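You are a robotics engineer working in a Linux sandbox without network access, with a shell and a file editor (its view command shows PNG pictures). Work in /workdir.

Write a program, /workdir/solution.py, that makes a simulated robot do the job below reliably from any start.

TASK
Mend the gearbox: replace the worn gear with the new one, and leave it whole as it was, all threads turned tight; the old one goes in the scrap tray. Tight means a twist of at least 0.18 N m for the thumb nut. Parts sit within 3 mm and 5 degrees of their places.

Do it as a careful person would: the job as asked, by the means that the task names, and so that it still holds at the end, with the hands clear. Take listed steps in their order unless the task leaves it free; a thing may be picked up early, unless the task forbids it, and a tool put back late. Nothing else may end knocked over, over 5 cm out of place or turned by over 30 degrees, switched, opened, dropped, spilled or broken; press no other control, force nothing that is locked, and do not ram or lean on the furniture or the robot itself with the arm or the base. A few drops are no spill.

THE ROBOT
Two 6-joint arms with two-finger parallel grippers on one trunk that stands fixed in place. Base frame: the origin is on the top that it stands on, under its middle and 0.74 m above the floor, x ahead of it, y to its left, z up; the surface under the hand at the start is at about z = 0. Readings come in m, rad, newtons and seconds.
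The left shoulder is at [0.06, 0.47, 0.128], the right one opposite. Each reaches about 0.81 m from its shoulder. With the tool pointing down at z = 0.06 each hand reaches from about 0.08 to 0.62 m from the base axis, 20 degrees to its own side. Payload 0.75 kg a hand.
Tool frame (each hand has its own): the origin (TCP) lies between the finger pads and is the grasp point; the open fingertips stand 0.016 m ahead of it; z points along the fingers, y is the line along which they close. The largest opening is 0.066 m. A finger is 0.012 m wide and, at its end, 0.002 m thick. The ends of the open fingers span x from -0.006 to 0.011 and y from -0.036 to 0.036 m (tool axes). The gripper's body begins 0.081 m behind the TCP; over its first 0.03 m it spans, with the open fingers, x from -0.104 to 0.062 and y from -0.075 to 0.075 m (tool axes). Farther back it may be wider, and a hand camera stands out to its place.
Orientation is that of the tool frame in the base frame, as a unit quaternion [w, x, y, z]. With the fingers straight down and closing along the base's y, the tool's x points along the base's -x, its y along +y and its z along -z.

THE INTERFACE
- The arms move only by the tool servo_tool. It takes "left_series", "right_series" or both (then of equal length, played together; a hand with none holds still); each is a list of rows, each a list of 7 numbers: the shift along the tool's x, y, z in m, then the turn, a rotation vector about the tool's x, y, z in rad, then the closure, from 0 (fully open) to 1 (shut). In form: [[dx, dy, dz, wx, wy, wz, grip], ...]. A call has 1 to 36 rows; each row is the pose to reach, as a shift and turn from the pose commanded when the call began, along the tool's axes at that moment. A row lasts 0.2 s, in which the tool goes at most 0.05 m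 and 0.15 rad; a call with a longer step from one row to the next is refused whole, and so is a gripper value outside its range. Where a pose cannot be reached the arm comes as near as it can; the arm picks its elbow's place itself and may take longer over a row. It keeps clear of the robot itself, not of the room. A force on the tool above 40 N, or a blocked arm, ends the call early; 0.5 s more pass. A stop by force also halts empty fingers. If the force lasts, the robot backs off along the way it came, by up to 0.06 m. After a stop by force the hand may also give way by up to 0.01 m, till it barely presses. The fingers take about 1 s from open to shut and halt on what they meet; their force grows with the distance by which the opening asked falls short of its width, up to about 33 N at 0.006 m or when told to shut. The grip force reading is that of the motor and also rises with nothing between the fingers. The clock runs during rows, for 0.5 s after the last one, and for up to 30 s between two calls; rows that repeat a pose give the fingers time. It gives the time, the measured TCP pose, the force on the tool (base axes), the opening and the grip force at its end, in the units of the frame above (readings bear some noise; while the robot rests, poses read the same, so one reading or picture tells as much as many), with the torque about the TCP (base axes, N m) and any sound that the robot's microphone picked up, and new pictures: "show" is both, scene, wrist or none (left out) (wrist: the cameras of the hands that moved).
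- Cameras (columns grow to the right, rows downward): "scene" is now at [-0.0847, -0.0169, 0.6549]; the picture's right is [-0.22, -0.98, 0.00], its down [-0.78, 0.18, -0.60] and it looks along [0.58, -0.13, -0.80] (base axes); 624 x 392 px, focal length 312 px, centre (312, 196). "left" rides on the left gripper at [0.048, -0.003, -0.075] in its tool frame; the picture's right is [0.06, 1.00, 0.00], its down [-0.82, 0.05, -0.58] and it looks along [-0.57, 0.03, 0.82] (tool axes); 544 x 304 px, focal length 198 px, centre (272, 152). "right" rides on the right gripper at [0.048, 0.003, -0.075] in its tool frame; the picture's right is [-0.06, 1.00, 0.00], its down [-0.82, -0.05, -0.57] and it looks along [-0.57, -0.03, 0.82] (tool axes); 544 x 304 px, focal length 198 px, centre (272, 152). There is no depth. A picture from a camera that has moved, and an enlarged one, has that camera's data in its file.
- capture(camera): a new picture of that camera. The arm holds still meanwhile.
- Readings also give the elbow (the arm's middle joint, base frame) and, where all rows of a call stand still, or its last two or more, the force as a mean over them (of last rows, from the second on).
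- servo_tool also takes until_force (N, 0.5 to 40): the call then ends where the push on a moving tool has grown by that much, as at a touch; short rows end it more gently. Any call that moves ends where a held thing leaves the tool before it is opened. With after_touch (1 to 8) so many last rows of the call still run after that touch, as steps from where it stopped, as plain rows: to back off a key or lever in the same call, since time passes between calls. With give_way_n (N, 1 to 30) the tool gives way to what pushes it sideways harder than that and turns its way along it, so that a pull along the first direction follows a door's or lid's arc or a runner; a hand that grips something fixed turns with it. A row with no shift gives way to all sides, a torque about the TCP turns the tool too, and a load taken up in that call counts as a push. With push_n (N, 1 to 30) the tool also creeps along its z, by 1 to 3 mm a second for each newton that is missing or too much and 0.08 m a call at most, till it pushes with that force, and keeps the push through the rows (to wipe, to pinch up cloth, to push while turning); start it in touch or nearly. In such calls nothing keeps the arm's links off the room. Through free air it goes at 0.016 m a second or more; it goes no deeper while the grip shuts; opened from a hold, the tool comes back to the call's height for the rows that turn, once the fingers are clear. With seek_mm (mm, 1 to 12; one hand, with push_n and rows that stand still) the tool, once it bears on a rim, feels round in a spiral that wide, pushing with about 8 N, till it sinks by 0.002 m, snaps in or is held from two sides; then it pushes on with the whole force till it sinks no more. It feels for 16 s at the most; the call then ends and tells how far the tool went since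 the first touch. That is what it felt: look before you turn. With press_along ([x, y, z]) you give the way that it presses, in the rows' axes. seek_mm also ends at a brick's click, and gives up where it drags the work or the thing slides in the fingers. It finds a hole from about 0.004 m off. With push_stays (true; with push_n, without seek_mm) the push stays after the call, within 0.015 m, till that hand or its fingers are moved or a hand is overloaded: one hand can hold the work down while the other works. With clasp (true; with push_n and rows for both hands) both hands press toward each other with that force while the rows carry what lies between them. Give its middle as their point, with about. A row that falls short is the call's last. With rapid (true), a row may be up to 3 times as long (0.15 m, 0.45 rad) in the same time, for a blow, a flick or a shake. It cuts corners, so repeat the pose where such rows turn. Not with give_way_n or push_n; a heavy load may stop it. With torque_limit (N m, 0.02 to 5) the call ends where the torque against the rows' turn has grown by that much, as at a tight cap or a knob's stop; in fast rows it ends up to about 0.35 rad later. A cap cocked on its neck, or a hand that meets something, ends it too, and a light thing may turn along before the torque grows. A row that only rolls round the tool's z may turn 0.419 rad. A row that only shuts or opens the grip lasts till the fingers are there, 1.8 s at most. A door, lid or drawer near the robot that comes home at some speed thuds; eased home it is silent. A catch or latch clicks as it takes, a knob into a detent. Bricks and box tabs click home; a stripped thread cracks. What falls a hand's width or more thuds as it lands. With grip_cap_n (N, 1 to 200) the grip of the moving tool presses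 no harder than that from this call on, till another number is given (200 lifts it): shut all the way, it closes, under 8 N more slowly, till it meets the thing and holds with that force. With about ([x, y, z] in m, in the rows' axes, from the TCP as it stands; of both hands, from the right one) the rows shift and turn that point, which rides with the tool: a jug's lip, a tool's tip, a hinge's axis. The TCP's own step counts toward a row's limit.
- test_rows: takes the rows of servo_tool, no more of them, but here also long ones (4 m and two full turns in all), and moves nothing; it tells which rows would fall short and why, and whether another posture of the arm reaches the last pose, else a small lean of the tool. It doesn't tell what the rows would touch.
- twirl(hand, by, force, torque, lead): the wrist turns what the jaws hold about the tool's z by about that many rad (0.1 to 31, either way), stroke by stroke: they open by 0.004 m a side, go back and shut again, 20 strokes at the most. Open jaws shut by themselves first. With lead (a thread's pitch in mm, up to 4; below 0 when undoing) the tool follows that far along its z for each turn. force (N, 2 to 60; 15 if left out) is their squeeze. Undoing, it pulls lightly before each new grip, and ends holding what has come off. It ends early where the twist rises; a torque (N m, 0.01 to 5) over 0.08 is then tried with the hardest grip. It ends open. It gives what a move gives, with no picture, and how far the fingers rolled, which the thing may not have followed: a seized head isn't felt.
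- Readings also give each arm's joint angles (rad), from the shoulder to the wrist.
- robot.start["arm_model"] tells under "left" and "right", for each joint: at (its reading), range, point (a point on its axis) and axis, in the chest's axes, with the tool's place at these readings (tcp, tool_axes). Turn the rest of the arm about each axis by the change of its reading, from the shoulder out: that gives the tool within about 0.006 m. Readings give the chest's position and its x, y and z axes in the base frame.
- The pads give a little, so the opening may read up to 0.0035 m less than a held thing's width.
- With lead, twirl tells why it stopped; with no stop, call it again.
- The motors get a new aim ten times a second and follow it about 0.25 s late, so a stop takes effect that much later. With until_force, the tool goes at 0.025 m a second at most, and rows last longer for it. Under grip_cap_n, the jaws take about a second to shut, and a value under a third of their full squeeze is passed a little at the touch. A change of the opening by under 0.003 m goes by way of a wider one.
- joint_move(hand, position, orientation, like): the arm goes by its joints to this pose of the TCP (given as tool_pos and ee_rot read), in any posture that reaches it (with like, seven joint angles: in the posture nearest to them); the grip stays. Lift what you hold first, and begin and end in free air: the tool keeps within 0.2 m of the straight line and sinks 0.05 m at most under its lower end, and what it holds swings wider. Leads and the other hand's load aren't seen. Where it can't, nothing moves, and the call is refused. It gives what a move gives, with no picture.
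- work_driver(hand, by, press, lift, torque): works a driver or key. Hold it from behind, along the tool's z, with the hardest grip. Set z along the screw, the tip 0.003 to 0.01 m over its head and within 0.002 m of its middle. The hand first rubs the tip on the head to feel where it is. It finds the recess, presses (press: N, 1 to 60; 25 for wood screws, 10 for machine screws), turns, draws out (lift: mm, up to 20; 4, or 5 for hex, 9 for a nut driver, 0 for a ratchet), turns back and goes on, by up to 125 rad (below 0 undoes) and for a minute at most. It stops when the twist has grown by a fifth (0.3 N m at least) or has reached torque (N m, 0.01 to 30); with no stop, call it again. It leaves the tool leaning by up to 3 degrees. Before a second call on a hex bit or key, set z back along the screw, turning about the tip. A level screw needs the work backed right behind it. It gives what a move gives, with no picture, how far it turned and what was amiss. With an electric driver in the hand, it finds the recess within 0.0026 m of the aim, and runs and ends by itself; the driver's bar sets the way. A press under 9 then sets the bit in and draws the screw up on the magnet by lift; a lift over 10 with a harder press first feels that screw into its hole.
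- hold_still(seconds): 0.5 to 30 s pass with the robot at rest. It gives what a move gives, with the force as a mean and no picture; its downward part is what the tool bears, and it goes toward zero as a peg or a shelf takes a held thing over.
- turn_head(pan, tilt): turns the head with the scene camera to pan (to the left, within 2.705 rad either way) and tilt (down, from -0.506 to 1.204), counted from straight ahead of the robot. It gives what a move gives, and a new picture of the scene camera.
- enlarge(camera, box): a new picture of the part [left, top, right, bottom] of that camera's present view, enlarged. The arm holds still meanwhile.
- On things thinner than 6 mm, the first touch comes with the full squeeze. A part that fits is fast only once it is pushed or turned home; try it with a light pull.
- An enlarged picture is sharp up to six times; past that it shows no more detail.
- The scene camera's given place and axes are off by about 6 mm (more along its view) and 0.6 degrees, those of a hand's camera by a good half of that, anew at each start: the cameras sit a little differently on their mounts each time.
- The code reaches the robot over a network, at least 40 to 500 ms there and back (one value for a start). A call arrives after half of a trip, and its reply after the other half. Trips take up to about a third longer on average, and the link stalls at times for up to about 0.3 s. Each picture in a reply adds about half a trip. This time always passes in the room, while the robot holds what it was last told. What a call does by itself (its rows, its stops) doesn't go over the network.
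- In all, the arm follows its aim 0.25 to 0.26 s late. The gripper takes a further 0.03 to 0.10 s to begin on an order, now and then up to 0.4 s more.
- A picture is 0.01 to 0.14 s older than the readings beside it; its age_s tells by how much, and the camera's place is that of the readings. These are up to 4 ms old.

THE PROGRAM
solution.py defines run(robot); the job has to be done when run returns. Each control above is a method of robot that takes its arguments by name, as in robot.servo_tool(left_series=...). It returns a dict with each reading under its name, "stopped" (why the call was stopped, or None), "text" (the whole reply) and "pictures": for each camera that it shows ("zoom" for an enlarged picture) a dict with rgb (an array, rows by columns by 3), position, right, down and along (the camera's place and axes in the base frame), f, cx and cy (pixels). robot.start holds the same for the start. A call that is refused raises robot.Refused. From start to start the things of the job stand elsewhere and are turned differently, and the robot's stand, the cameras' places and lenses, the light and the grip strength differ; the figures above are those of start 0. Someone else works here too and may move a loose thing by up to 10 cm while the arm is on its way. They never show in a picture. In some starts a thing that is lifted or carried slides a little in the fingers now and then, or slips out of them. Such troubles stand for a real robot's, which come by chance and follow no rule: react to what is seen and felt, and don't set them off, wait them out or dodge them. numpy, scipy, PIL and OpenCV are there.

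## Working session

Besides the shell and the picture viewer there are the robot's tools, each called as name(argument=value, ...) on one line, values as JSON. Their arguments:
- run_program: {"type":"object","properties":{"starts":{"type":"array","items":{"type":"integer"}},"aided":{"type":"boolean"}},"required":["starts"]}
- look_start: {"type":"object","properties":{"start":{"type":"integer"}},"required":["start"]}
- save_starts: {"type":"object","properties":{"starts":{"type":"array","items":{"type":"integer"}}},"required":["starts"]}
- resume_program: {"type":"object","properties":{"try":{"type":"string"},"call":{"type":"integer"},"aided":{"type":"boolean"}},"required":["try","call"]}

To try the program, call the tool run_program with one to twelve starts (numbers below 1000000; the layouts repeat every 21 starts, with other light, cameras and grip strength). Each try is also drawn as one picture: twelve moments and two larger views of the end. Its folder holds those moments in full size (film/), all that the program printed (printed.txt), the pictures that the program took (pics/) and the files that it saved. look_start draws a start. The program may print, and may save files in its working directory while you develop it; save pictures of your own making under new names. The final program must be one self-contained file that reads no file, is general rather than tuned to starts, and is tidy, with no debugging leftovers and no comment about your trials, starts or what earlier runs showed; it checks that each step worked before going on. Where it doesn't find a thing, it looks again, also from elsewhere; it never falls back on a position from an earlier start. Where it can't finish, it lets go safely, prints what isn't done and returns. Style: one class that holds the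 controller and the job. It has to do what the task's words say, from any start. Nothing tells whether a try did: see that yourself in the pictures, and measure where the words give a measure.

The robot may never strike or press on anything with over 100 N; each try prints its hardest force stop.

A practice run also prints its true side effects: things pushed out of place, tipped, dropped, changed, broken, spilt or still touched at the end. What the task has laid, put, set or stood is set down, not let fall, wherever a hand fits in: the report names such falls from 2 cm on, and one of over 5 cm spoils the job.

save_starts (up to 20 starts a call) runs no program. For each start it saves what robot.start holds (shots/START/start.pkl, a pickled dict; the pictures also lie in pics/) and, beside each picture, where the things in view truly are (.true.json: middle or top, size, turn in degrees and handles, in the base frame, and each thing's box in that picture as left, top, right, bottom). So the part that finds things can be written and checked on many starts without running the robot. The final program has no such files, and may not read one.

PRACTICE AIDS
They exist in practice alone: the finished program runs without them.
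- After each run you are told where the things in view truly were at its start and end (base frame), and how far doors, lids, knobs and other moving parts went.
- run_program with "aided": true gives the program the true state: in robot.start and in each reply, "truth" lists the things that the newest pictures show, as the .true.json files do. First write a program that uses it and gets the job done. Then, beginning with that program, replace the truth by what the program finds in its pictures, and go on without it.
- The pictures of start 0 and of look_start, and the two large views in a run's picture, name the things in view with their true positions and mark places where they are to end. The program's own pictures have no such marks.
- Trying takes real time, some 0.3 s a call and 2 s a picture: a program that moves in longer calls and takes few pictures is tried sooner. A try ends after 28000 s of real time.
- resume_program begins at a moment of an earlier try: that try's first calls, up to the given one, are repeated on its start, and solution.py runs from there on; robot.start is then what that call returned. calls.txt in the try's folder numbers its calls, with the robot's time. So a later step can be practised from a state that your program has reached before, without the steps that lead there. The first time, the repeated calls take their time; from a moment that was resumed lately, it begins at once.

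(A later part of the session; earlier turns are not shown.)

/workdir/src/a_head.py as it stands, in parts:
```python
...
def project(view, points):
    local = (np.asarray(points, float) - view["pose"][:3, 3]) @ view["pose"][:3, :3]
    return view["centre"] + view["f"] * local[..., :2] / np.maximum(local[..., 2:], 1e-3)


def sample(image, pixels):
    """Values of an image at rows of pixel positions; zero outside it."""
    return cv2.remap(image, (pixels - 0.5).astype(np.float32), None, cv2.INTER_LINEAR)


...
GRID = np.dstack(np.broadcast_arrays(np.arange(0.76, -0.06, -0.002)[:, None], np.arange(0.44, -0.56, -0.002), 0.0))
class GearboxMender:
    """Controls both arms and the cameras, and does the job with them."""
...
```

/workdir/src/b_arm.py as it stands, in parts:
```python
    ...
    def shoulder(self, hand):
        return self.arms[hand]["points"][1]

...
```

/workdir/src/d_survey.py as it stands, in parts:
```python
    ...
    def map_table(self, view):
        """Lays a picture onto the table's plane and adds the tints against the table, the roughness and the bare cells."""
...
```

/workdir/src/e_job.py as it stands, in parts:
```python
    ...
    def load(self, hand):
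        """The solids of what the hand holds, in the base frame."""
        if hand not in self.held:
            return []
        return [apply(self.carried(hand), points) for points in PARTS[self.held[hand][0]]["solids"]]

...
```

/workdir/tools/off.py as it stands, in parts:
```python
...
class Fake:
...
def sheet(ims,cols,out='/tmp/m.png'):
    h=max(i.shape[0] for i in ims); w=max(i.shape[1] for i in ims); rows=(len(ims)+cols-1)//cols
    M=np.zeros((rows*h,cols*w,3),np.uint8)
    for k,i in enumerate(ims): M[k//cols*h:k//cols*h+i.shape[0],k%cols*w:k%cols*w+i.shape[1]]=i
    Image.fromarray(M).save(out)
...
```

```bash
cd /workdir; sed -n '331,$p' src/e_job.py; cat src/z_dev.py
```

```text
    def roll(self, to, step=0.41, sink=0.0, **options):
        """Rolls the left wrist to a joint reading; a higher one undoes the thread."""
        arm = self.arms["left"]
        turn = (to - self.q["left"][5]) * np.sign(arm["axes"][5] @ arm["tool"][:3, 2])
        shares = np.linspace(0, 1, int(abs(turn) / step) + 2)[1:]
        rows = [[0, 0, sink * share, 0, 0, turn * share, arm["closure"]] for share in shares.tolist()]
        self.note(self.robot.servo_tool(left_series=rows, **options))

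    def grip_nut(self, roll, force):
        """Rolls the open hand back, centres it on the stud and grips the nut."""
        self.jaws("left", 0.042)
        self.roll(roll)
        self.set_housing(self.place["housing"])
        turn = yaw(inv(self.place["thumb nut"]) @ self.tool("left"))
        self.settle("left", self.place["thumb nut"] @ frame(PARTS["thumb nut"]["hold"], turn * UP) @ FLIP)
        if not self.grip("left", PARTS["thumb nut"]["width"], force):
            raise RuntimeError("the fingers missed the thumb nut")

    def recentre(self):
        """Looks again at the gearbox and at the nut's height, from above the nut."""
        self.jaws("left", 0.048)
        self.roll(0)
        self.see_fitted("thumb nut", self.see_housing((0.005, 0.003, 0.002, 0.15)))

    def straddle_nut(self):
        self.jaws("left", 0.048)
        self.see_fitted("thumb nut", self.survey_housing())
        self.travel("left", self.place["housing"] @ frame((0, 0, 0.1)) @ FLIP)
        self.see_housing()
        hold = frame(PARTS["thumb nut"]["hold"], -self.turned["thumb nut"] * UP)
        self.settle("left", self.place["thumb nut"] @ hold @ FLIP)
        self.see_housing()

    def unscrew(self):
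        """Turns the nut until it has left its thread and lies loose on the stud, unless it has fallen off."""
        self.seek("thumb nut")
        if "thumb nut" not in self.fitted:
            return
        self.bring_into_reach()
        self.straddle_nut()
        for stroke in range(8):
            self.grip_nut(-2.9 if stroke else 0, 15 if stroke else 25)
            self.roll(2.9, 0.41 if stroke else 0.2)
            self.fitted["thumb nut"] = min(0.006, self.fitted["thumb nut"] + 0.00085)
            if stroke in (0, 3, 7):
                self.recentre()
        self.rise("left", 0.02)
        if self.fitted["thumb nut"] < 0.0045:
            raise RuntimeError("the thumb nut has not come loose")

    def twist(self):
        return self.reading["left_torque"][2] - np.median(self.idle_twist or [0.05])

    def tighten(self):
        """Turns the nut on in small steps. Tells whether it became tight."""
        self.grip_nut(1.5, 200)
        twists = [0.0]
        while len(twists) < 30 and (len(twists) < 8 or np.mean(twists[-3:]) > 0.06):
            self.roll(self.q["left"][5] - 0.05)
            twists.append(self.twist())
            if min(twists[-2:]) > self.TWIST - 0.02 and np.mean(twists[-2:]) > self.TWIST:
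                return True
        return False

    def screw_on(self):
        """Runs the nut down the stud and turns it tight."""
        if "thumb nut" not in self.fitted:
            self.put_in("thumb nut")
        self.straddle_nut()
        for stroke in range(14):
            self.grip_nut(2.9, 10)
            if self.fitted["thumb nut"] > 0.005:
                self.trim("left", self.tool("left")[:3, 3], -0.004 * UP, lifter=1, touch=True)
            self.roll(-2.9, 0.3, 0.001, torque_limit=0.1)
            resisted = self.reading["stopped"] or self.twist() > 0.08
            if not resisted:
                self.idle_twist.append(self.reading["left_torque"][2])
                self.fitted["thumb nut"] = max(0.0, self.fitted["thumb nut"] - 0.0009)
            if resisted or stroke % 3 == 2:
                self.recentre()
            if resisted and self.fitted["thumb nut"] < 0.003 and self.tighten():
                self.recentre()
                self.rise("left", 0.03)
                return
        raise RuntimeError("the thumb nut does not become tight")

    # ---------------------------------------------------------------- putting parts in

    def height(self):
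        """How far the held part is above its seat."""
        return apply(inv(self.seat(self.held["left"][0])), self.carried("left")[:3, 3])[2]

    def over_seat(self, height):
        """The tool's pose that has the held part at this height above its seat."""
        name, grasp = self.held["left"]
        pose = self.seat(name, height)
        turn = yaw(inv(self.place["housing"]) @ pose @ inv(grasp))
        if name != "double gear" or abs(turn) > 0.6:
            pose = pose @ spin(wrap(turn, PARTS[name]["pitch"]) - turn)
        return pose @ inv(grasp)

    def bore(self):
        """The mouth of the held part's bore, in the tool frame."""
        name, grasp = self.held["left"]
        return apply(grasp, (0, 0, 0.043 if name == "cover" else 0))

    def check_grasp(self):
        """Makes sure that the left hand holds its part straight and by its top."""
        name = self.held["left"][0]
        if (not self.see_grasp("left") or tilt(FLIP @ self.held["left"][1]) > 0.3
                or self.arms["left"]["width"] != PARTS[name]["width"]):
            raise RuntimeError(f"the {name} has to be gripped anew")

    def align(self, height, aside=(0, 0, 0)):
        """Centres the held part over its shaft, or over a point a little aside of it."""
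        for _ in range(3):
            self.settle("left", shifted(self.over_seat(height), aside), self.bore(), 0.0028)
            self.check_grasp()
            if self.held["left"][0] != "cover":
                self.see_housing()
            miss = apply(self.over_seat(height), self.bore()) + aside - apply(self.tool("left"), self.bore())
            if norm(miss[:2]) < 0.001:
                return

    def lower(self, height):
        """Lowers the held part along its shaft towards a height, and gives the height that it reaches.

        A short way is left to the shoulder, whose turn moves the tool almost straight down."""
        way = (height - self.height()) * UP
        if norm(way) < 0.02:
            self.trim("left", apply(self.tool("left"), self.bore()), way, lifter=1, touch=True)
        else:
            self.slide("left", shifted(self.tool("left"), way), 0.006, touch=True)
        self.feel_grasp("left")
        return self.height()

    def enter(self, name):
        """Gets the held part's bore onto its shaft. Where it lands on the tip, it is lifted and tried a little aside.

        A small part is aimed slightly short of the shaft, as the soft arm slides it outward when it touches."""
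        entry, (short, step) = PARTS[name]["entry"], (0, 0.0026) if name == "cover" else (0.0013, 0.0013)
        axes = self.facing("left", self.seat(name)[:3, 3])[:3, :2]
        for way in ((0, 0), (0, 0), (1, 0), (0, -1), (0, 1), (-1, 0), (2, 0), (0, -2), (0, 2)):
            self.align(entry + 0.006, axes @ (np.multiply(way, step) + (short, 0)))
            if any(self.lower(entry - 0.008) < entry - 0.0035 for _ in range(2)):
                return
            self.rise("left", entry + 0.008 - self.height(), 0.008)
        raise RuntimeError(f"the {name} does not go onto its shaft")

    def mesh(self, name):
        """Presses the held gear down. Where its teeth land on those of its neighbours, it is lifted and turned."""
        self.toothed = None
        for turn in np.diff((0, 1, -1, 0.5, -0.5, 2, -2, 1.5, -1.5, 0.25, -0.75)) * PARTS[name]["pitch"]:
            if self.lower(-0.005) < 0.006:
                return
            self.rise("left", 0.007, 0.004)
            self.trim("left", apply(self.tool("left"), self.bore()), np.zeros(3), turn)
        raise RuntimeError(f"the {name} does not mesh")

    def step_aside(self):
        """Goes to where the camera sees the housing past a held cover."""
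        self.travel("left", self.place["housing"] @ frame((0.03, -0.09, 0.137)) @ FLIP)

    def rehearse_cover(self):
        """Measures the housing with the empty hand, coming the way that the cover will, so with the same play in the joints."""
        self.survey_housing()
        self.step_aside()
        self.travel("left", self.place["housing"] @ frame((0, 0, 0.13)) @ FLIP)
        self.settle("left", self.place["housing"] @ frame((0, 0, 0.097)) @ FLIP, leeway=0.004)
        self.see_housing((0.008, 0.005, 0.002, 0.06))

    def fit(self, name):
        """Slides the held part onto its shaft, down to its seat; the nut, as far as its thread."""
        self.check_grasp()
        if name == "cover":
            known = self.place["housing"]
            self.step_aside()
            self.see_housing((0.012, 0.006, 0.04, 0.06))
            if norm((self.place["housing"] - known)[:2, 3]) > 0.016:
                self.lose("housing")
            self.set_housing(known)
        self.travel("left", self.over_seat(0.085 - PARTS[name]["seat"][2]))
        self.check_grasp()
        if name == "cover":
            self.align(0.04)
        else:
            self.see_housing((0.008, 0.005, 0.002, 0.06))
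        self.enter(name)
        if "gear" in name:
            self.mesh(name)
        else:
            self.lower(0.002 if name == "thumb nut" else -0.005)
        height = self.height()
        self.release("left")
        self.fitted[name] = 0.006 if name == "thumb nut" else height * (height > 0.006)
        self.set_housing(self.place["housing"])

    def sits(self, name):
        """Looks whether a part is down in its seat; the nut, on the start of its thread."""
        if name not in self.fitted:
            return False
        pose = self.see_fitted(name, self.survey_housing())
        return pose[2, 3] < (0.0085 if name == "thumb nut" else 0.003) and (name != "cover" or abs(yaw(pose)) < 0.06)

    # ---------------------------------------------------------------- the job

    def bring_into_reach(self):
        if not self.in_reach(self.place["housing"]):
            self.move_housing(self.working_place())
        if not self.in_reach(self.place["housing"]):
            raise RuntimeError("the gearbox is out of reach")

    def fetch(self, hand, name, least):
        """Picks a part up. Where the hand has less than this room there, the other one first stands the part elsewhere."""
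        room, rather = (self.hand_room(side, name, self.place[name][:3, 3]) for side in (hand, self.other(hand)))
        if name not in self.fitted and room < min(least, rather):
            self.pick(self.other(hand), name)
            self.park(self.other(hand))
            self.seek(name)
        self.pick(hand, name)

    def take_out(self, name):
        self.seek(name)
        self.fetch("left", name, -0.5)
        self.park("left")
        self.turned["new gear"] = self.turned["worn gear"]

    def put_in(self, name):
        self.seek(name)
        if self.sits(name):
            return
        if name == "cover" and self.place[name][2, 3] < 0.006:
            self.rehearse_cover()
        self.fetch("left", name, -0.5)
        self.fit(name)
        if not self.sits(name):
            raise RuntimeError(f"the {name} does not sit in its place")

    def put_back(self):
        if norm(self.pulled) > 0.02:
            self.move_housing(shifted(self.place["housing"], -self.pulled))

    def scrap(self, name):
        """Lays a gear into the tray, with the hand that has more room there."""
        self.seek(name)
        self.seek("tray")
        if not self.in_tray(name):
            self.look_again("cup", "tray", name)
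            hand = max(self.HANDS, key=lambda hand: self.tray_pose(hand)[0] + 0.004 * (hand == "left"))
            self.fetch(hand, name, 0.003 if hand == "right" else -0.5)
            self.lay_in_tray(hand, name)
            self.see_part(hand, name, (0.018, 0.008, 0.1, 0.14))
            if not self.in_tray(name):
                self.lose(name)
        self.make_way()

    def recover(self):
        """Lifts the hands clear and sets down what they still hold."""
        for hand in self.HANDS:
            if hand in self.held and not self.holds(hand):
                self.lost[self.held[hand][0]] = self.carried(hand)[:3, 3]
                del self.held[hand]
            if hand not in self.held and self.arms[hand]["closure"] == 1:
                self.jaws(hand, max(self.gap(hand), 0.02) + 0.016)
            lowest = np.vstack([apply(self.tool(hand), 0.016 * UP), *self.load(hand)])[:, 2].min()
            if lowest < 0.08:
                raised = self.lifted(hand, self.q[hand], self.tool(hand)[2, 3] + 0.084 - lowest)
                self.slide(hand, self.tool(hand, raised), 0.01)
            if hand in self.held:
                self.feel_grasp(hand)
                self.park(hand)

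    def attempt(self, step, *arguments):
        """Runs a step, and after any trouble starts it afresh with empty hands."""
        self.patience = self.TRIES
        while True:
            try:
                if self.patience < self.TRIES:
                    self.recover()
                if "housing" in self.lost:
                    self.find_housing()
                return step(*arguments)
            except self.troubles as trouble:
                self.patience -= 1
                if self.patience <= 0:
                    raise
                print(f"Trying again, as {trouble}.")

    def give_up(self):
        """Sets down what the hands hold and takes them away."""
        for step in (self.recover, self.recover, self.make_way):
            try:
                step()
            except self.troubles as trouble:
                print(f"Could not clear the hands, as {trouble}.")

    def run(self):
        steps = [("finding the things", self.survey), ("undoing the thumb nut", self.unscrew)]
        steps += [(f"taking out the {name}", self.take_out, name)
                  for name in ("thumb nut", "cover", "double gear", "worn gear")]
        steps += [(f"putting in the {name}", self.put_in, name)
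                  for name in ("new gear", "double gear", "cover", "thumb nut")]
        steps += [("tightening the thumb nut", self.screw_on), ("putting the gearbox back", self.put_back),
                  ("scrapping the worn gear", self.scrap, "worn gear")]
        for done, (_, *step) in enumerate(steps):
            try:
                self.attempt(*step)
            except self.troubles as trouble:
                self.give_up()
                print(f"Stopped, as {trouble}. Not done: {', '.join(step[0] for step in steps[done:])}.")
                return
        print("The gearbox is mended and tight, and the worn gear lies in the scrap tray.")


# ======================================================================== development only
import pickle, time, os
np.set_printoptions(precision=2, suppress=True, linewidth=200)


TN = {'thumb nut': 'thumb nut', 'cover': 'gear cover', 'double gear': 'blue double gear', 'worn gear': 'worn gear', 'new gear': 'gear', 'tray': 'scrap tray', 'housing': 'drive housing'}
LOG = open('log.txt', 'w', buffering=1)
def log(*a): print(*a, file=LOG)


class Spy:
    def __init__(s, robot):
        s.r, s.start, s.n, s.truth, s.Refused = robot, robot.start, 0, {}, robot.Refused
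        s.see(robot.start)

    def see(s, r):
        for t in r.get('truth') or []:
            if 'centre' in t: s.truth[t['name']] = t

    def __getattr__(s, k):
        def f(**a):
            if s.__dict__.get('open_last') and k == 'servo_tool':
                for rows in (a.get('left_series'), a.get('right_series')):
                    for row in (rows or [])[-s.open_last:]: row[6] = 0.0
                s.open_last = 0
            r = getattr(s.r, k)(**a); s.n += 1; s.see(r)
            if r.get('stopped'): log(f'   #{s.n} STOP', r['stopped'][:150])
            snd = [l for l in r.get('text', '').split('\n') if 'sound' in l or 'heard' in l]
            if snd: log(f'   #{s.n}', snd)
            return r
        return f


class Dev(GearboxMender):
    def __init__(s, robot, state=None):
        s.fits = []; s.tag = ''
        if state: s.robot = Spy(robot); s.restore(state)
        else: super().__init__(Spy(robot))

    def say(s, *a): log(f'#{s.robot.n} t{s.reading["time_s"]:.0f}', *a)

    def match(s, view, edges, hulls, guess, spread, hidden=()):
        pose, share = super().match(view, edges, hulls, guess, spread, hidden)
        if s.__dict__.get('quiet'): return pose, share
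        c = edges[:, :3].mean(0); d = inv(guess) @ pose
        s.say('   fit', s.tag, (apply(d, c) - c) * 1e3, np.degrees(offset(d, np.eye(4))[3:]), round(float(share), 2))
        s.fits.append(dict(n=s.robot.n, tag=s.tag, view={k: (v.astype(np.uint8) if k == 'rgb' else v) for k, v in view.items() if k != 'tone'}, edges=edges, hulls=hulls, guess=guess, spread=spread, hidden=hidden, pose=pose, share=share, fitted=dict(s.fitted)))
        s.tag = ''
        return pose, share

    def match_shape(s, view, name, *a, **k):
        s.tag = name + (' held' if any(h[0] == name for h in s.held.values()) else ''); return super().match_shape(view, name, *a, **k)

    def match_housing(s, *a, **k):
        s.tag = 'housing'; return super().match_housing(*a, **k)

    def settle(s, hand, goal, point=(0, 0, 0), *a, **k):
        n = s.robot.n; super().settle(hand, goal, point, *a, **k); p = s.tool(hand)
        s.say('   settle', s.robot.n - n, (apply(p, point) - apply(goal, point)) * 1e3, np.degrees(offset(p, goal)[3:]))

    def roll(s, to, *a, **k):
        super().roll(to, *a, **k); r = s.reading
        if s.arms['left']['closure'] > .9: s.say('   roll', round(to, 2), round(s.q['left'][5], 3), 'gap', s.gap('left'), 'F', r['left_ft_force'], 'T', r['left_torque'], 'at', apply(inv(s.place['housing']), s.tool('left')[:3, 3]) * 1e3)

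    def see_grasp(s, hand):
        r = super().see_grasp(hand); g = s.held[hand][1]
        s.say('   grasp', s.held[hand][0], g[:3, 3] * 1e3, 'axis', np.degrees(g[:2, 2]), 'gap', s.gap(hand), r); return r

    def best_grasp(s, hand, name):
        g = super().best_grasp(hand, name); t = s.place[name] @ g
        s.say('   best_grasp', hand, name, 'part tilt', round(np.degrees(tilt(s.place[name]))), 'rel', round(np.degrees(tilt(g @ FLIP))), 'tool tilt', round(np.degrees(tilt(t @ FLIP))), 'roll', round(np.degrees(yaw(inv(s.facing(hand, t[:3, 3])) @ t)))); return g

    def seek(s, name):
        lost = name in s.lost
        super().seek(name)
        if lost: s.say('SOUGHT', name, s.place[name][:3, 3] * 1e3, 'tilt', round(np.degrees(tilt(s.place[name]))), 'fitted', s.fitted.get(name)); s.tell(TN.get(name))

    def travel(s, hand, goal):
        todo = s.__dict__.get('inject', {})
        key = (s.__dict__.get('step'), s.held[hand][0] if hand in s.held else None)
        if key in todo:
            n, share, turn = todo[key]
            if n: todo[key] = (n - 1, share, turn)
            else:
                del todo[key]
                room, corners = s.route(hand, s.q[hand], s.joints_for(hand, goal))
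                path = [q for a, b in zip(corners, corners[1:]) for q in s.swing(hand, a, b)]
                P = np.array([s.tool(hand, q)[:3, 3] for q in [s.q[hand]] + path]); L = np.cumsum(norm(np.diff(P, axis=0), axis=1))
                k = int(np.searchsorted(L, share * L[-1] if share > 0 else -share)) + 1
                if norm(turn):
                    s.play(hand, path[:k]); s.slide(hand, shifted(s.tool(hand) @ frame(turn=turn), 0.02 * UP))
                else:
                    s.robot.open_last = 3; s.play(hand, path[:min(k + 1, 28)])
                s.say('INJECT drop', key, s.carried(hand)[:3, 3] * 1e3)
                s.jaws(hand, 0.066); s.note(s.robot.hold_still(seconds=1))
                raise RuntimeError('injected drop')
        super().travel(hand, goal)

    def report(s, name):
        d = inv(s.seat(name)) @ s.tool('left') @ s.held['left'][1]; r = s.reading
        s.say('   at', name, d[:3, 3] * 1e3, np.degrees(offset(d, np.eye(4))[3:]), 'F', r['left_ft_force'], 'T', r['left_torque'])

    def tell(s, *names):
        for n in names:
            t = s.robot.truth.get(n)
            if t: log('      truth', n, t['centre'], t['yaw'], t['tilt'])

    def dump(s, name='fits'):
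        pickle.dump(s.fits, open('fits.pkl', 'wb'))

    def keep(s, name):
        pickle.dump({k: v for k, v in s.__dict__.items() if k not in ('robot', 'fits', 'troubles')}, open(f'state_{name}.pkl', 'wb'))

    def restore(s, f):
        s.__dict__.update(pickle.load(open(f, 'rb'))); s.note(s.robot.start)

    def route(s, hand, a, b):
        r = super().route(hand, a, b); s.say('   route', hand, round(r[0] * 1e3), 'top', round(max(s.tool(hand, q)[2, 3] for q in r[1]) * 1e3), 'to', s.tool(hand, b)[:3, 3] * 1e3); return r

    def identify(s, camera, name, spot, table, leans):
        s.quiet = True; r = super().identify(camera, name, spot, table, leans); s.quiet = False
        s.say('   identify', camera, name, spot * 1e3, r[0][:3, 3] * 1e3, round(np.degrees(yaw(r[0]))), 'tilt', round(np.degrees(tilt(r[0]))), round(float(r[1]), 2)); return r

    def tray_pose(s, hand, *a):
        r = super().tray_pose(hand, *a); s.say('   tray_pose', hand, round(r[0] * 1e3), r[1] is not None and round(np.degrees(tilt(r[1] @ FLIP)))); return r

    def play(s, hand, path, touch=False, **o):
        path = list(path); q0 = s.q[hand].copy(); l0 = s.arms[hand]['lag'].copy(); p0 = s.tool(hand)[:3, 3]
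        r = super().play(hand, path, touch, **o)
        if s.__dict__.get('joints'):
            s.say('      want', ((path[-1] - q0) * 1e3).round(1), 'got', ((s.q[hand] - q0) * 1e3).round(1), 'lag', (s.arms[hand]['lag'] * 1e3).round(1), 'miss', (apply(inv(s.facing(hand, p0)), s.tool(hand)[:3, 3]) - apply(inv(s.facing(hand, p0)), s.tool(hand, path[-1])[:3, 3])) * 1e3)
        return r

    def lower(s, h):
        n = s.held['left'][0]; d = inv(s.seat(n)) @ s.tool('left') @ s.held['left'][1]; s.say('   before', n, apply(d, (0, 0, .043 if n == 'cover' else 0)) * 1e3)
        r = super().lower(h); s.report(s.held['left'][0]); return r

    def see_fitted(s, name, view):
        d = super().see_fitted(name, view); s.say('   seen', name, d[:3, 3] * 1e3, np.degrees(offset(d, np.eye(4))[3:])); return d

    def holds(s, hand):
        return s.arms[hand]['closure'] == 1 and super().holds(hand)

    def mosaic(s, camera, k, cols, rows):
        size = np.array(s.lenses[camera]['tone'].shape[::-1]); out = []
        for i in cols:
            for j in rows:
                box = (np.array([[i, j], [i + 1, j + 1]]) * size / k).round().astype(int)
                p = s.robot.enlarge(camera=camera, box=box.ravel().tolist())['pictures']['zoom']
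                out.append((cv2.imencode('.jpg', p['rgb'], [cv2.IMWRITE_JPEG_QUALITY, 96])[1], p['f'], p['cx'], p['cy']))
        return out

    def find(s, name, table, camera='scene'):
        if s.__dict__.get('record') and name in s.lost:
            st = {k: v for k, v in s.__dict__.items() if k not in ('robot', 'fits', 'troubles', 'reading', 'lenses')}
            tiles = s.mosaic(camera, 3, range(3), range(3)) if camera != 'scene' else []
            view = {k: table[k] for k in ('f', 'centre', 'pose', 'fingers')}; view['rgb'] = table['rgb'].astype(np.uint8)
            pickle.dump(dict(name=name, camera=camera, near=None, view=view, tiles=tiles, state=st, truth=dict(s.robot.truth), reading={k: v for k, v in s.reading.items() if k != 'pictures'}), open(f'case_{s.robot.n:04d}.pkl', 'wb'))
        r = super().find(name, table, camera)
        if name in s.lost:
            s.say('   FIND', camera, name, r); s.tell(TN.get(name))
            t = s.robot.truth.get(TN.get(name))
            if t and t['centre'][2] < -0.1: s.patience = 0; raise RuntimeError('on the floor')
        return r

    def redo(s, name, dist):
        s.seek(name); s.fetch('left', name, -0.5)
        if dist and s.see_grasp('left') and tilt(FLIP @ s.held['left'][1]) < .3 and s.arms['left']['width'] == PARTS[name]['width']:
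            s.travel('left', s.over_seat(0.085 - PARTS[name]['seat'][2])); s.inject = {('redo', name): (0, -dist.pop(), (0, 0, 0))}
        s.park('left')
        if dist or name in s.lost or tilt(s.place[name]) > .3: raise RuntimeError('again')

    def recover(s):
        s.say('RECOVER'); s.step = 'recover'
        try: super().recover()
        except Exception as e:
            s.say('TROUBLE in recover', repr(e)); raise

    def attempt(s, step, *a):
        def logged(*a):
            s.say('STEP', step.__name__, *a); s.step = step.__name__
            try: return step(*a)
            except Exception as e:
                s.say('TROUBLE', repr(e)); raise
            finally:
                s.tell('drive housing', 'thumb nut', 'gear cover', 'blue double gear', 'worn gear', 'gear', 'paper cup')
        r = super().attempt(logged, *a); s.keep(step.__name__ + ''.join(map(str, a[:1])).replace(' ', '')); return r
```

```bash
cd /workdir; cat tools/ed.py tools/cs.py tools/sv.py; cat /tmp/c6.py; ls runs/031* | head -30; ls shots | head -50
```

```text
import re
H,B,C,S,J,Z=('/workdir/src/'+f for f in ('a_head.py','b_arm.py','c_eye.py','d_survey.py','e_job.py','z_dev.py'))
def sub(f,a,b):
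    s=open(f).read(); assert s.count(a)==1,(f,a,s.count(a)); open(f,'w').write(s.replace(a,b))
def method(f,name,text):
    """replaces a method (with its decorator kept) by text"""
    s=open(f).read(); m=list(re.finditer(r'^    def '+name+r'\(.*?(?=^    def |^    @|^    # ---|\Z)',s,re.S|re.M)); assert len(m)==1,(name,len(m))
    tail=s[m[0].end():]; open(f,'w').write(s[:m[0].start()]+(text.strip('\n')+'\n\n' if text.strip() else '')+tail)
"""offline harness for the recorded cases of lost parts"""
exec(open('/workdir/tools/off.py').read())
Fake.Refused=KeyError
TN = {'thumb nut': 'thumb nut', 'cover': 'gear cover', 'double gear': 'blue double gear', 'worn gear': 'worn gear', 'new gear': 'gear'}
class Off(GearboxMender):
    def __init__(s,f):
        c=s.case=pickle.load(open(f,'rb')); s.__dict__.update(c['state']); s.random=np.random.default_rng(0); s.reading=c.get('reading',{})
        s.hulls={name: [faces(points) for points in shape["solids"]] for name, shape in SHAPES.items()}
        v=dict(c['view']); v['rgb']=v['rgb'].astype(np.float32); v['tone']=np.log(v['rgb'].mean(2)+12); s.view=v
        h,w=v['tone'].shape; k=s.k=3 if c['camera']!='scene' else 6
        s.big=cv2.resize(v['rgb'],None,fx=k,fy=k,interpolation=cv2.INTER_CUBIC)
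        for jpg,f,cx,cy in c['tiles']:
            im=cv2.imdecode(jpg,1).astype(np.float32); z=v['f']*k/f
            M=np.array([[z,0,k*v['centre'][0]-z*cx+.5*z-.5],[0,z,k*v['centre'][1]-z*cy+.5*z-.5]])
            m=cv2.warpAffine(np.ones(im.shape[:2],np.float32),M,(w*k,h*k),flags=cv2.INTER_NEAREST)>0
            s.big[m]=cv2.warpAffine(im,M,(w*k,h*k),flags=cv2.INTER_LINEAR,borderMode=cv2.BORDER_REPLICATE)[m]
        s.name=c['name']; T=c['truth']; s.true=T.get(TN[s.name]); h=T['drive housing']
        s.d=(apply(s.place['housing'],(-0.0415,0,0))-(*h['centre'][:2],0))*(1,1,0)
        s.tc=np.array(s.true['centre'])+s.d if s.true else None
    def look(s,camera,points=None):
        lens=s.view; size=np.array(lens['tone'].shape[::-1])
        if points is None: return lens
        pixels=np.clip(project(lens,points),0,size); half=size/2*np.clip((np.ptp(pixels,axis=0)/size).max(),1/6,1)
        middle=np.clip((pixels.min(0)+pixels.max(0))/2,half,size-half); z=size[0]/2/half[0]; o=middle-half; a=z/s.k
        src=s.big if a>.8 else cv2.GaussianBlur(s.big,(0,0),.4/a)
        rgb=cv2.warpAffine(src,np.array([[a,0,-o[0]*z+.5*a-.5],[0,a,-o[1]*z+.5*a-.5]]),tuple(size),flags=cv2.INTER_LINEAR,borderMode=cv2.BORDER_REPLICATE)
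        return dict(rgb=rgb,f=lens['f']*z,centre=(lens['centre']-o)*z,pose=lens['pose'],fingers=lens['fingers'],tone=np.log(np.maximum(rgb.mean(2),0)+12))
def cases(run='030'):
    out=[];last=None
    for f in sorted(glob.glob(f'/workdir/runs/{run}_*/case_*.pkl')):
        c=pickle.load(open(f,'rb')); t=c['truth'].get(TN[c['name']]); key=(f.split('/')[3],c['name'],c['camera'],tuple(np.round(t['centre'],2)) if t else None)
        if key not in [o[1] for o in out]: out.append((f,key))
    return [o[0] for o in out]
def tag(f): return f.split('/')[3][9:]+':'+f[-8:-4]
def label(im,t):
    im=np.ascontiguousarray(im); cv2.putText(im,t,(4,14),0,.45,(0,255,0),1,cv2.LINE_AA); return im
def gam(rgb): return np.clip(255*(np.maximum(np.asarray(rgb,float),0)/255.*1.3)**0.7,0,255).astype(np.uint8)
exec(open('/workdir/tools/off.py').read())
TN={'gearbox':'thumb nut','tray':'scrap tray','cup':'paper cup','leaflet':'leaflet','new gear':'gear'}
def truth_of(n):
    T=json.load(open(glob.glob(f'/workdir/shots/{n}/pics/*scene.true.json')[0])) if glob.glob(f'/workdir/shots/{n}/pics/*scene.true.json') else None
    return T
class Off(GearboxMender):
    def look(s,camera,points=None):
        v=s.lenses[camera]
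        if points is None: return v
        for k in ('gear','zoom'):
            if k in s.P:
                w=s.as_view(s.P[k]); u=project(w,points)
                if k=='gear' and abs(u.mean(0)-(312,196)).max()<110 and np.ptp(u[:,0])<400: s.last=w; return w
                if k=='zoom' and u.min()>0 and (u<(624,392)).all(): v=w
        size=np.array(v['tone'].shape[::-1]); px=np.clip(project(v,points),0,size)
        k=np.clip((np.ptp(px,axis=0)/size).max(),1/3,1); half=size/2*k; mid=np.clip((px.min(0)+px.max(0))/2,half,size-half)
        o=mid-half; A=np.array([[1/k,0,(-o[0]+.5)/k-.5],[0,1/k,(-o[1]+.5)/k-.5]])
        rgb=cv2.warpAffine(v['rgb'],A,tuple(size),flags=cv2.INTER_CUBIC).clip(0,255)
        s.last=dict(v,rgb=rgb,tone=np.log(rgb.mean(2)+12),f=v['f']/k,centre=(v['centre']-o)/k); return s.last
    def identify(s,*a):
        r=super().identify(*a); s.tries.append((r[1],r[0],s.last)); return r
def cases():
    for f in sorted(glob.glob('/workdir/runs/01[78]_*/scene.pkl')):
        D=pickle.load(open(f,'rb')); m=Off(Fake(D['start'])); m.lenses['scene']=m.as_view(D['P']['mid']); m.P=D['P']
        yield f.split('start')[1].split('/')[0],m,D
exec(open('/workdir/tools/cs.py').read())
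CS=pickle.load(open('/tmp/cases.pkl','rb')); part=int(sys.argv[1]); only=sys.argv[2:]
oid=Off.identify
def identify(s,*a):
    r=oid(s,*a); s.log.append(r); return r
Off.identify=identify
for f in [f for f in CS if not only or tag(f) in only][part::2]:
    s=Off(f); s.log=[]; t0=time.time(); t=s.map_table(s.view); ok=s.find(s.name,t,'x')
    mid={'cover':.023,'thumb nut':.008,'double gear':.018}.get(s.name,.013)
    def err(p): return round(norm(apply(p,(0,0,mid))-s.tc)*1e3) if s.true else -1
    good=lambda p: s.true and err(p)<12 and abs(np.degrees(tilt(p))-s.true['tilt'])<12
    g=max([r[1] for r in s.log if good(r[0])],default=0); b=max([r for r in s.log if not good(r[0])],key=lambda r:r[1],default=(np.eye(4),0))
    print(tag(f),s.case['camera'][0],s.name,s.true and s.true['tilt'],'OK ' if ok and good(s.place[s.name]) else 'WRONG' if ok else 'none','good %.2f bad %.2f'%(g,b[1]),'(err %d tilt %d)'%(err(b[0]),np.degrees(tilt(b[0]))),len(s.log),'%ds'%(time.time()-t0),flush=True)
runs/031_start24:
calls.txt
case_0108.pkl
case_0151.pkl
case_0158.pkl
case_0176.pkl
case_0224.pkl
case_0270.pkl
case_0314.pkl
case_0345.pkl
case_0392.pkl
case_0419.pkl
case_0424.pkl
case_0432.pkl
case_0440.pkl
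case_0459.pkl
case_0476.pkl
case_0519.pkl
case_0551.pkl
case_0582.pkl
case_0625.pkl
case_0633.pkl
case_0650.pkl
case_0689.pkl
film
film.png
fits.pkl
log.txt
pics
printed.txt
0
1
10
11
12
13
14
15
17
18
19
2
3
5
6
8
9
```

```bash
cd /workdir; cat tools/off.py; cat /tmp/t1.py; ls runs | grep -E '^01[78]'
```

```text
"""offline helpers: loads the sources, fake robot"""
import sys,pickle,json,glob,time
from PIL import Image
exec(''.join(open(f).read() for f in sorted(glob.glob('/workdir/src/[a-y]_*.py'))))
np.set_printoptions(precision=4,suppress=True,linewidth=200)
class Fake:
    def __init__(s,start): s.start=start
def loadpic(f):
    p=json.load(open(f.replace('.png','.json'))); p['rgb']=np.array(Image.open(f).convert('RGB')); return p
def overlay(view,edges,pose,hulls=None,sc=1.5,gain=1.3,hidden=()):
    im=np.clip(255*(np.asarray(view['rgb'],float)/255.*gain)**0.7,0,255).astype(np.uint8)
    m=GearboxMender.unhidden(view,[*view['fingers'],*hidden]); im[...,2]=np.where(m>0,im[...,2],np.minimum(im[...,2].astype(int)+40,255))
    im=cv2.resize(im,None,fx=sc,fy=sc,interpolation=cv2.INTER_CUBIC)
    if hulls: edges=GearboxMender.visible(edges,hulls,apply(inv(pose),view['pose'][:3,3]))
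    for u in project(view,apply(pose,edges[:,:3])):
        if abs(u).max()<5000: cv2.circle(im,tuple(np.round((u*sc-.5)*16).astype(int)),16,(255,0,0),-1,cv2.LINE_AA,4)
    return im
def sheet(ims,cols,out='/tmp/m.png'):
    h=max(i.shape[0] for i in ims); w=max(i.shape[1] for i in ims); rows=(len(ims)+cols-1)//cols
    M=np.zeros((rows*h,cols*w,3),np.uint8)
    for k,i in enumerate(ims): M[k//cols*h:k//cols*h+i.shape[0],k%cols*w:k%cols*w+i.shape[1]]=i
    Image.fromarray(M).save(out)
def bundle(obs,groups,names,fixed=(),rounds=3,span=.0007,verbose=True):
    """obs: list of [view, pose, hulls, hidden]; groups: list of edge arrays. Solves outward and z offsets per group."""
    K=len(groups); par=np.zeros((K,2)); M=GearboxMender
    base=np.vstack([np.c_[g,np.full(len(g),k)] for k,g in enumerate(groups)])
    for rnd in range(rounds):
        A=np.zeros((2*K,2*K)); b=np.zeros(2*K); parts=[]; cnt=np.zeros((K,2)); rs=[[] for _ in range(K)]
        e=base.copy(); out=np.cross(e[:,3:6],UP); gi=e[:,7].astype(int); e[:,:3]+=out*par[gi,:1]+UP*par[gi,1:]
        for o in obs:
            v,T,hs,hid=o; mask=M.unhidden(v,[*v['fingers'],*hid]); s=M.visible(e,hs,apply(inv(T),v['pose'][:3,3]))
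            if len(o)>4: pass
            s=s[sample(mask,project(v,apply(T,s[:,:3]))[None])[0]>.99]
            sc=v['f']/norm(T[:3,3]-v['pose'][:3,3]); reach=max(3,round(span*sc)); px,n,J=M.imaged(v,s[:,:7],T)
            r=M.edge_offsets(v,s[:,:7],px,n,reach,int(np.clip(.0014*sc,2,12))); g=s[:,7].astype(int); ok=np.isfinite(r)
            np.add.at(cnt[:,0],g,1); np.add.at(cnt[:,1],g[ok&(np.abs(np.nan_to_num(r))<max(.8,.0002*sc))],1)
            r,J,s,g=r[ok],J[ok],s[ok],g[ok]; B=np.zeros((len(r),2*K))
            for k in range(K): rs[k]+=list(r[g==k]/sc*1e3)
            B[np.arange(len(r)),2*g]=(J[:,:3]*(np.cross(s[:,3:6],UP)@T[:3,:3].T)).sum(1); B[np.arange(len(r)),2*g+1]=J[:,:3]@T[:3,2]
            soft=max(.6,.25*reach); w=.3/(soft*(1+(r/soft)**2))**2; C=inv((J.T*w)@J+np.diag([1/.01**2]*3+[1/.1**2]*3)); JB=(J.T*w)@B; Jr=(J.T*w)@r
            A+=(B.T*w)@B-JB.T@C@JB; b+=(B.T*w)@r-JB.T@C@Jr; parts.append((C,JB,Jr))
        sig=np.array([[1e-6 if n+'.'+c in fixed else 4e-4 for c in 'nz'] for n in names]).ravel()
        d=np.linalg.solve(A+np.diag(1/sig**2),b-par.ravel()/sig**2); par+=d.reshape(K,2)
        for o,(C,JB,Jr) in zip(obs,parts): o[1]=moved(o[1],C@(Jr-JB@d))
    sd=np.sqrt(np.diag(inv(A+np.diag(1/sig**2)))).reshape(K,2)
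    for k,n in enumerate(names): print(f'{n:10s} out {par[k,0]*1e3:6.2f} z {par[k,1]*1e3:6.2f}  sd {sd[k,0]*1e3:.2f} {sd[k,1]*1e3:.2f} seen {int(cnt[k,0])} share {cnt[k,1]/max(cnt[k,0],1):.2f} mad {np.median(np.abs(rs[k])) if rs[k] else 0:.2f}')
    return par
def getfits(run):
    F=pickle.load(open(f'/workdir/runs/{run}/fits.pkl','rb'))
    for f in F:
        v=f['view']; v['rgb']=v['rgb'].astype(np.float32); v['tone']=np.log(v['rgb'].mean(2)+12)
    return F
def show(f,sc=1,pose=None,gain=1.3,edges=None):
    im=overlay(f['view'],f['edges'] if edges is None else edges,f['pose'] if pose is None else pose,f['hulls'],sc,gain,f['hidden']).copy()
    cv2.putText(im,f"#{f['n']} {f['tag']} {f['share']:.2f}",(5,15),0,.5,(0,255,0),1,cv2.LINE_AA); return im
exec(open('/workdir/tools/sv.py').read())
Fake.Refused=KeyError
for i,(n,m,D) in enumerate(cases()):
    if i%2!=int(sys.argv[1]): continue
    m.tries=[]; t=time.time()
    T={t['name']:t for t in D['start'].get('truth',[]) if 'centre' in t}
    table=m.map_table(m.lenses['scene']); out=[]
    for name in ("leaflet", "gearbox", "tray", "block", "cup", "new gear"):
        k=len(m.tries); ok=m.find(name,table); tt=T.get(TN.get(name))
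        err=(m.place[name][:2,3]-tt['centre'][:2])*1e3 if ok and tt else None
        out.append(f"{name[:5]} {'ok' if ok else 'NO'} {max([x[0] for x in m.tries[k:]]+[0]):.2f} {err.round() if err is not None else ''}")
    print(n,round(time.time()-t),' | '.join(out),'gear' in m.P,flush=True)
017_start22
017_start23
017_start26
017_start27
017_start39
018_start26
018_start30
018_start34
018_start35
018_start36
018_start38
018_start60
```

```bash
cd /workdir; cat > /tmp/p1.py <<'E'
exec(open('/workdir/tools/off.py').read())
Fake.Refused=KeyError
ims=[]
for r in ['028_start14','028_start17','028_start18','028_start1','031_start24','031_start31']:
    fs=sorted(glob.glob(f'/workdir/runs/{r}/pics/*_scene.png'))
    st=pickle.load(open(sorted(glob.glob(f'/workdir/runs/{r}/state_take_outworngear.pkl')+glob.glob(f'/workdir/runs/{r}/state_unscrew.pkl'))[0],'rb'))
    m=GearboxMender.__new__(GearboxMender); m.__dict__.update(st)
    t=m.map_table(m.lenses['scene'])
    im=np.clip(255*(sample(m.lenses['scene']['rgb'],project(m.lenses['scene'],GRID))/255*1.3)**.7,0,255).astype(np.uint8)
    edge=cv2.distanceTransform(np.pad(t['top'],1).astype(np.uint8),cv2.DIST_L2,5)[1:-1,1:-1]*.002
    im[np.abs(edge-.002)<.002]=(255,0,0); im[np.abs(edge-.12)<.001]=(255,255,0)
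    for k,h in enumerate(m.HANDS):
        d=norm((GRID-m.shoulder(h))[...,:2],axis=2); im[np.abs(d-.56)<.001]=(0,255,0) if k==0 else (0,128,255)
    for n,p in m.place.items():
        u=((GRID[0,0]-p[:3,3])[:2]/.002)[::-1].astype(int); cv2.circle(im,tuple(map(int,u)),3,(255,0,255),-1); cv2.putText(im,n[:6],tuple(map(int,u)),0,.4,(255,0,255),1)
    ims.append(im)
sheet(ims,3)
E
python3 /tmp/p1.py
```

```text
(no output)
```

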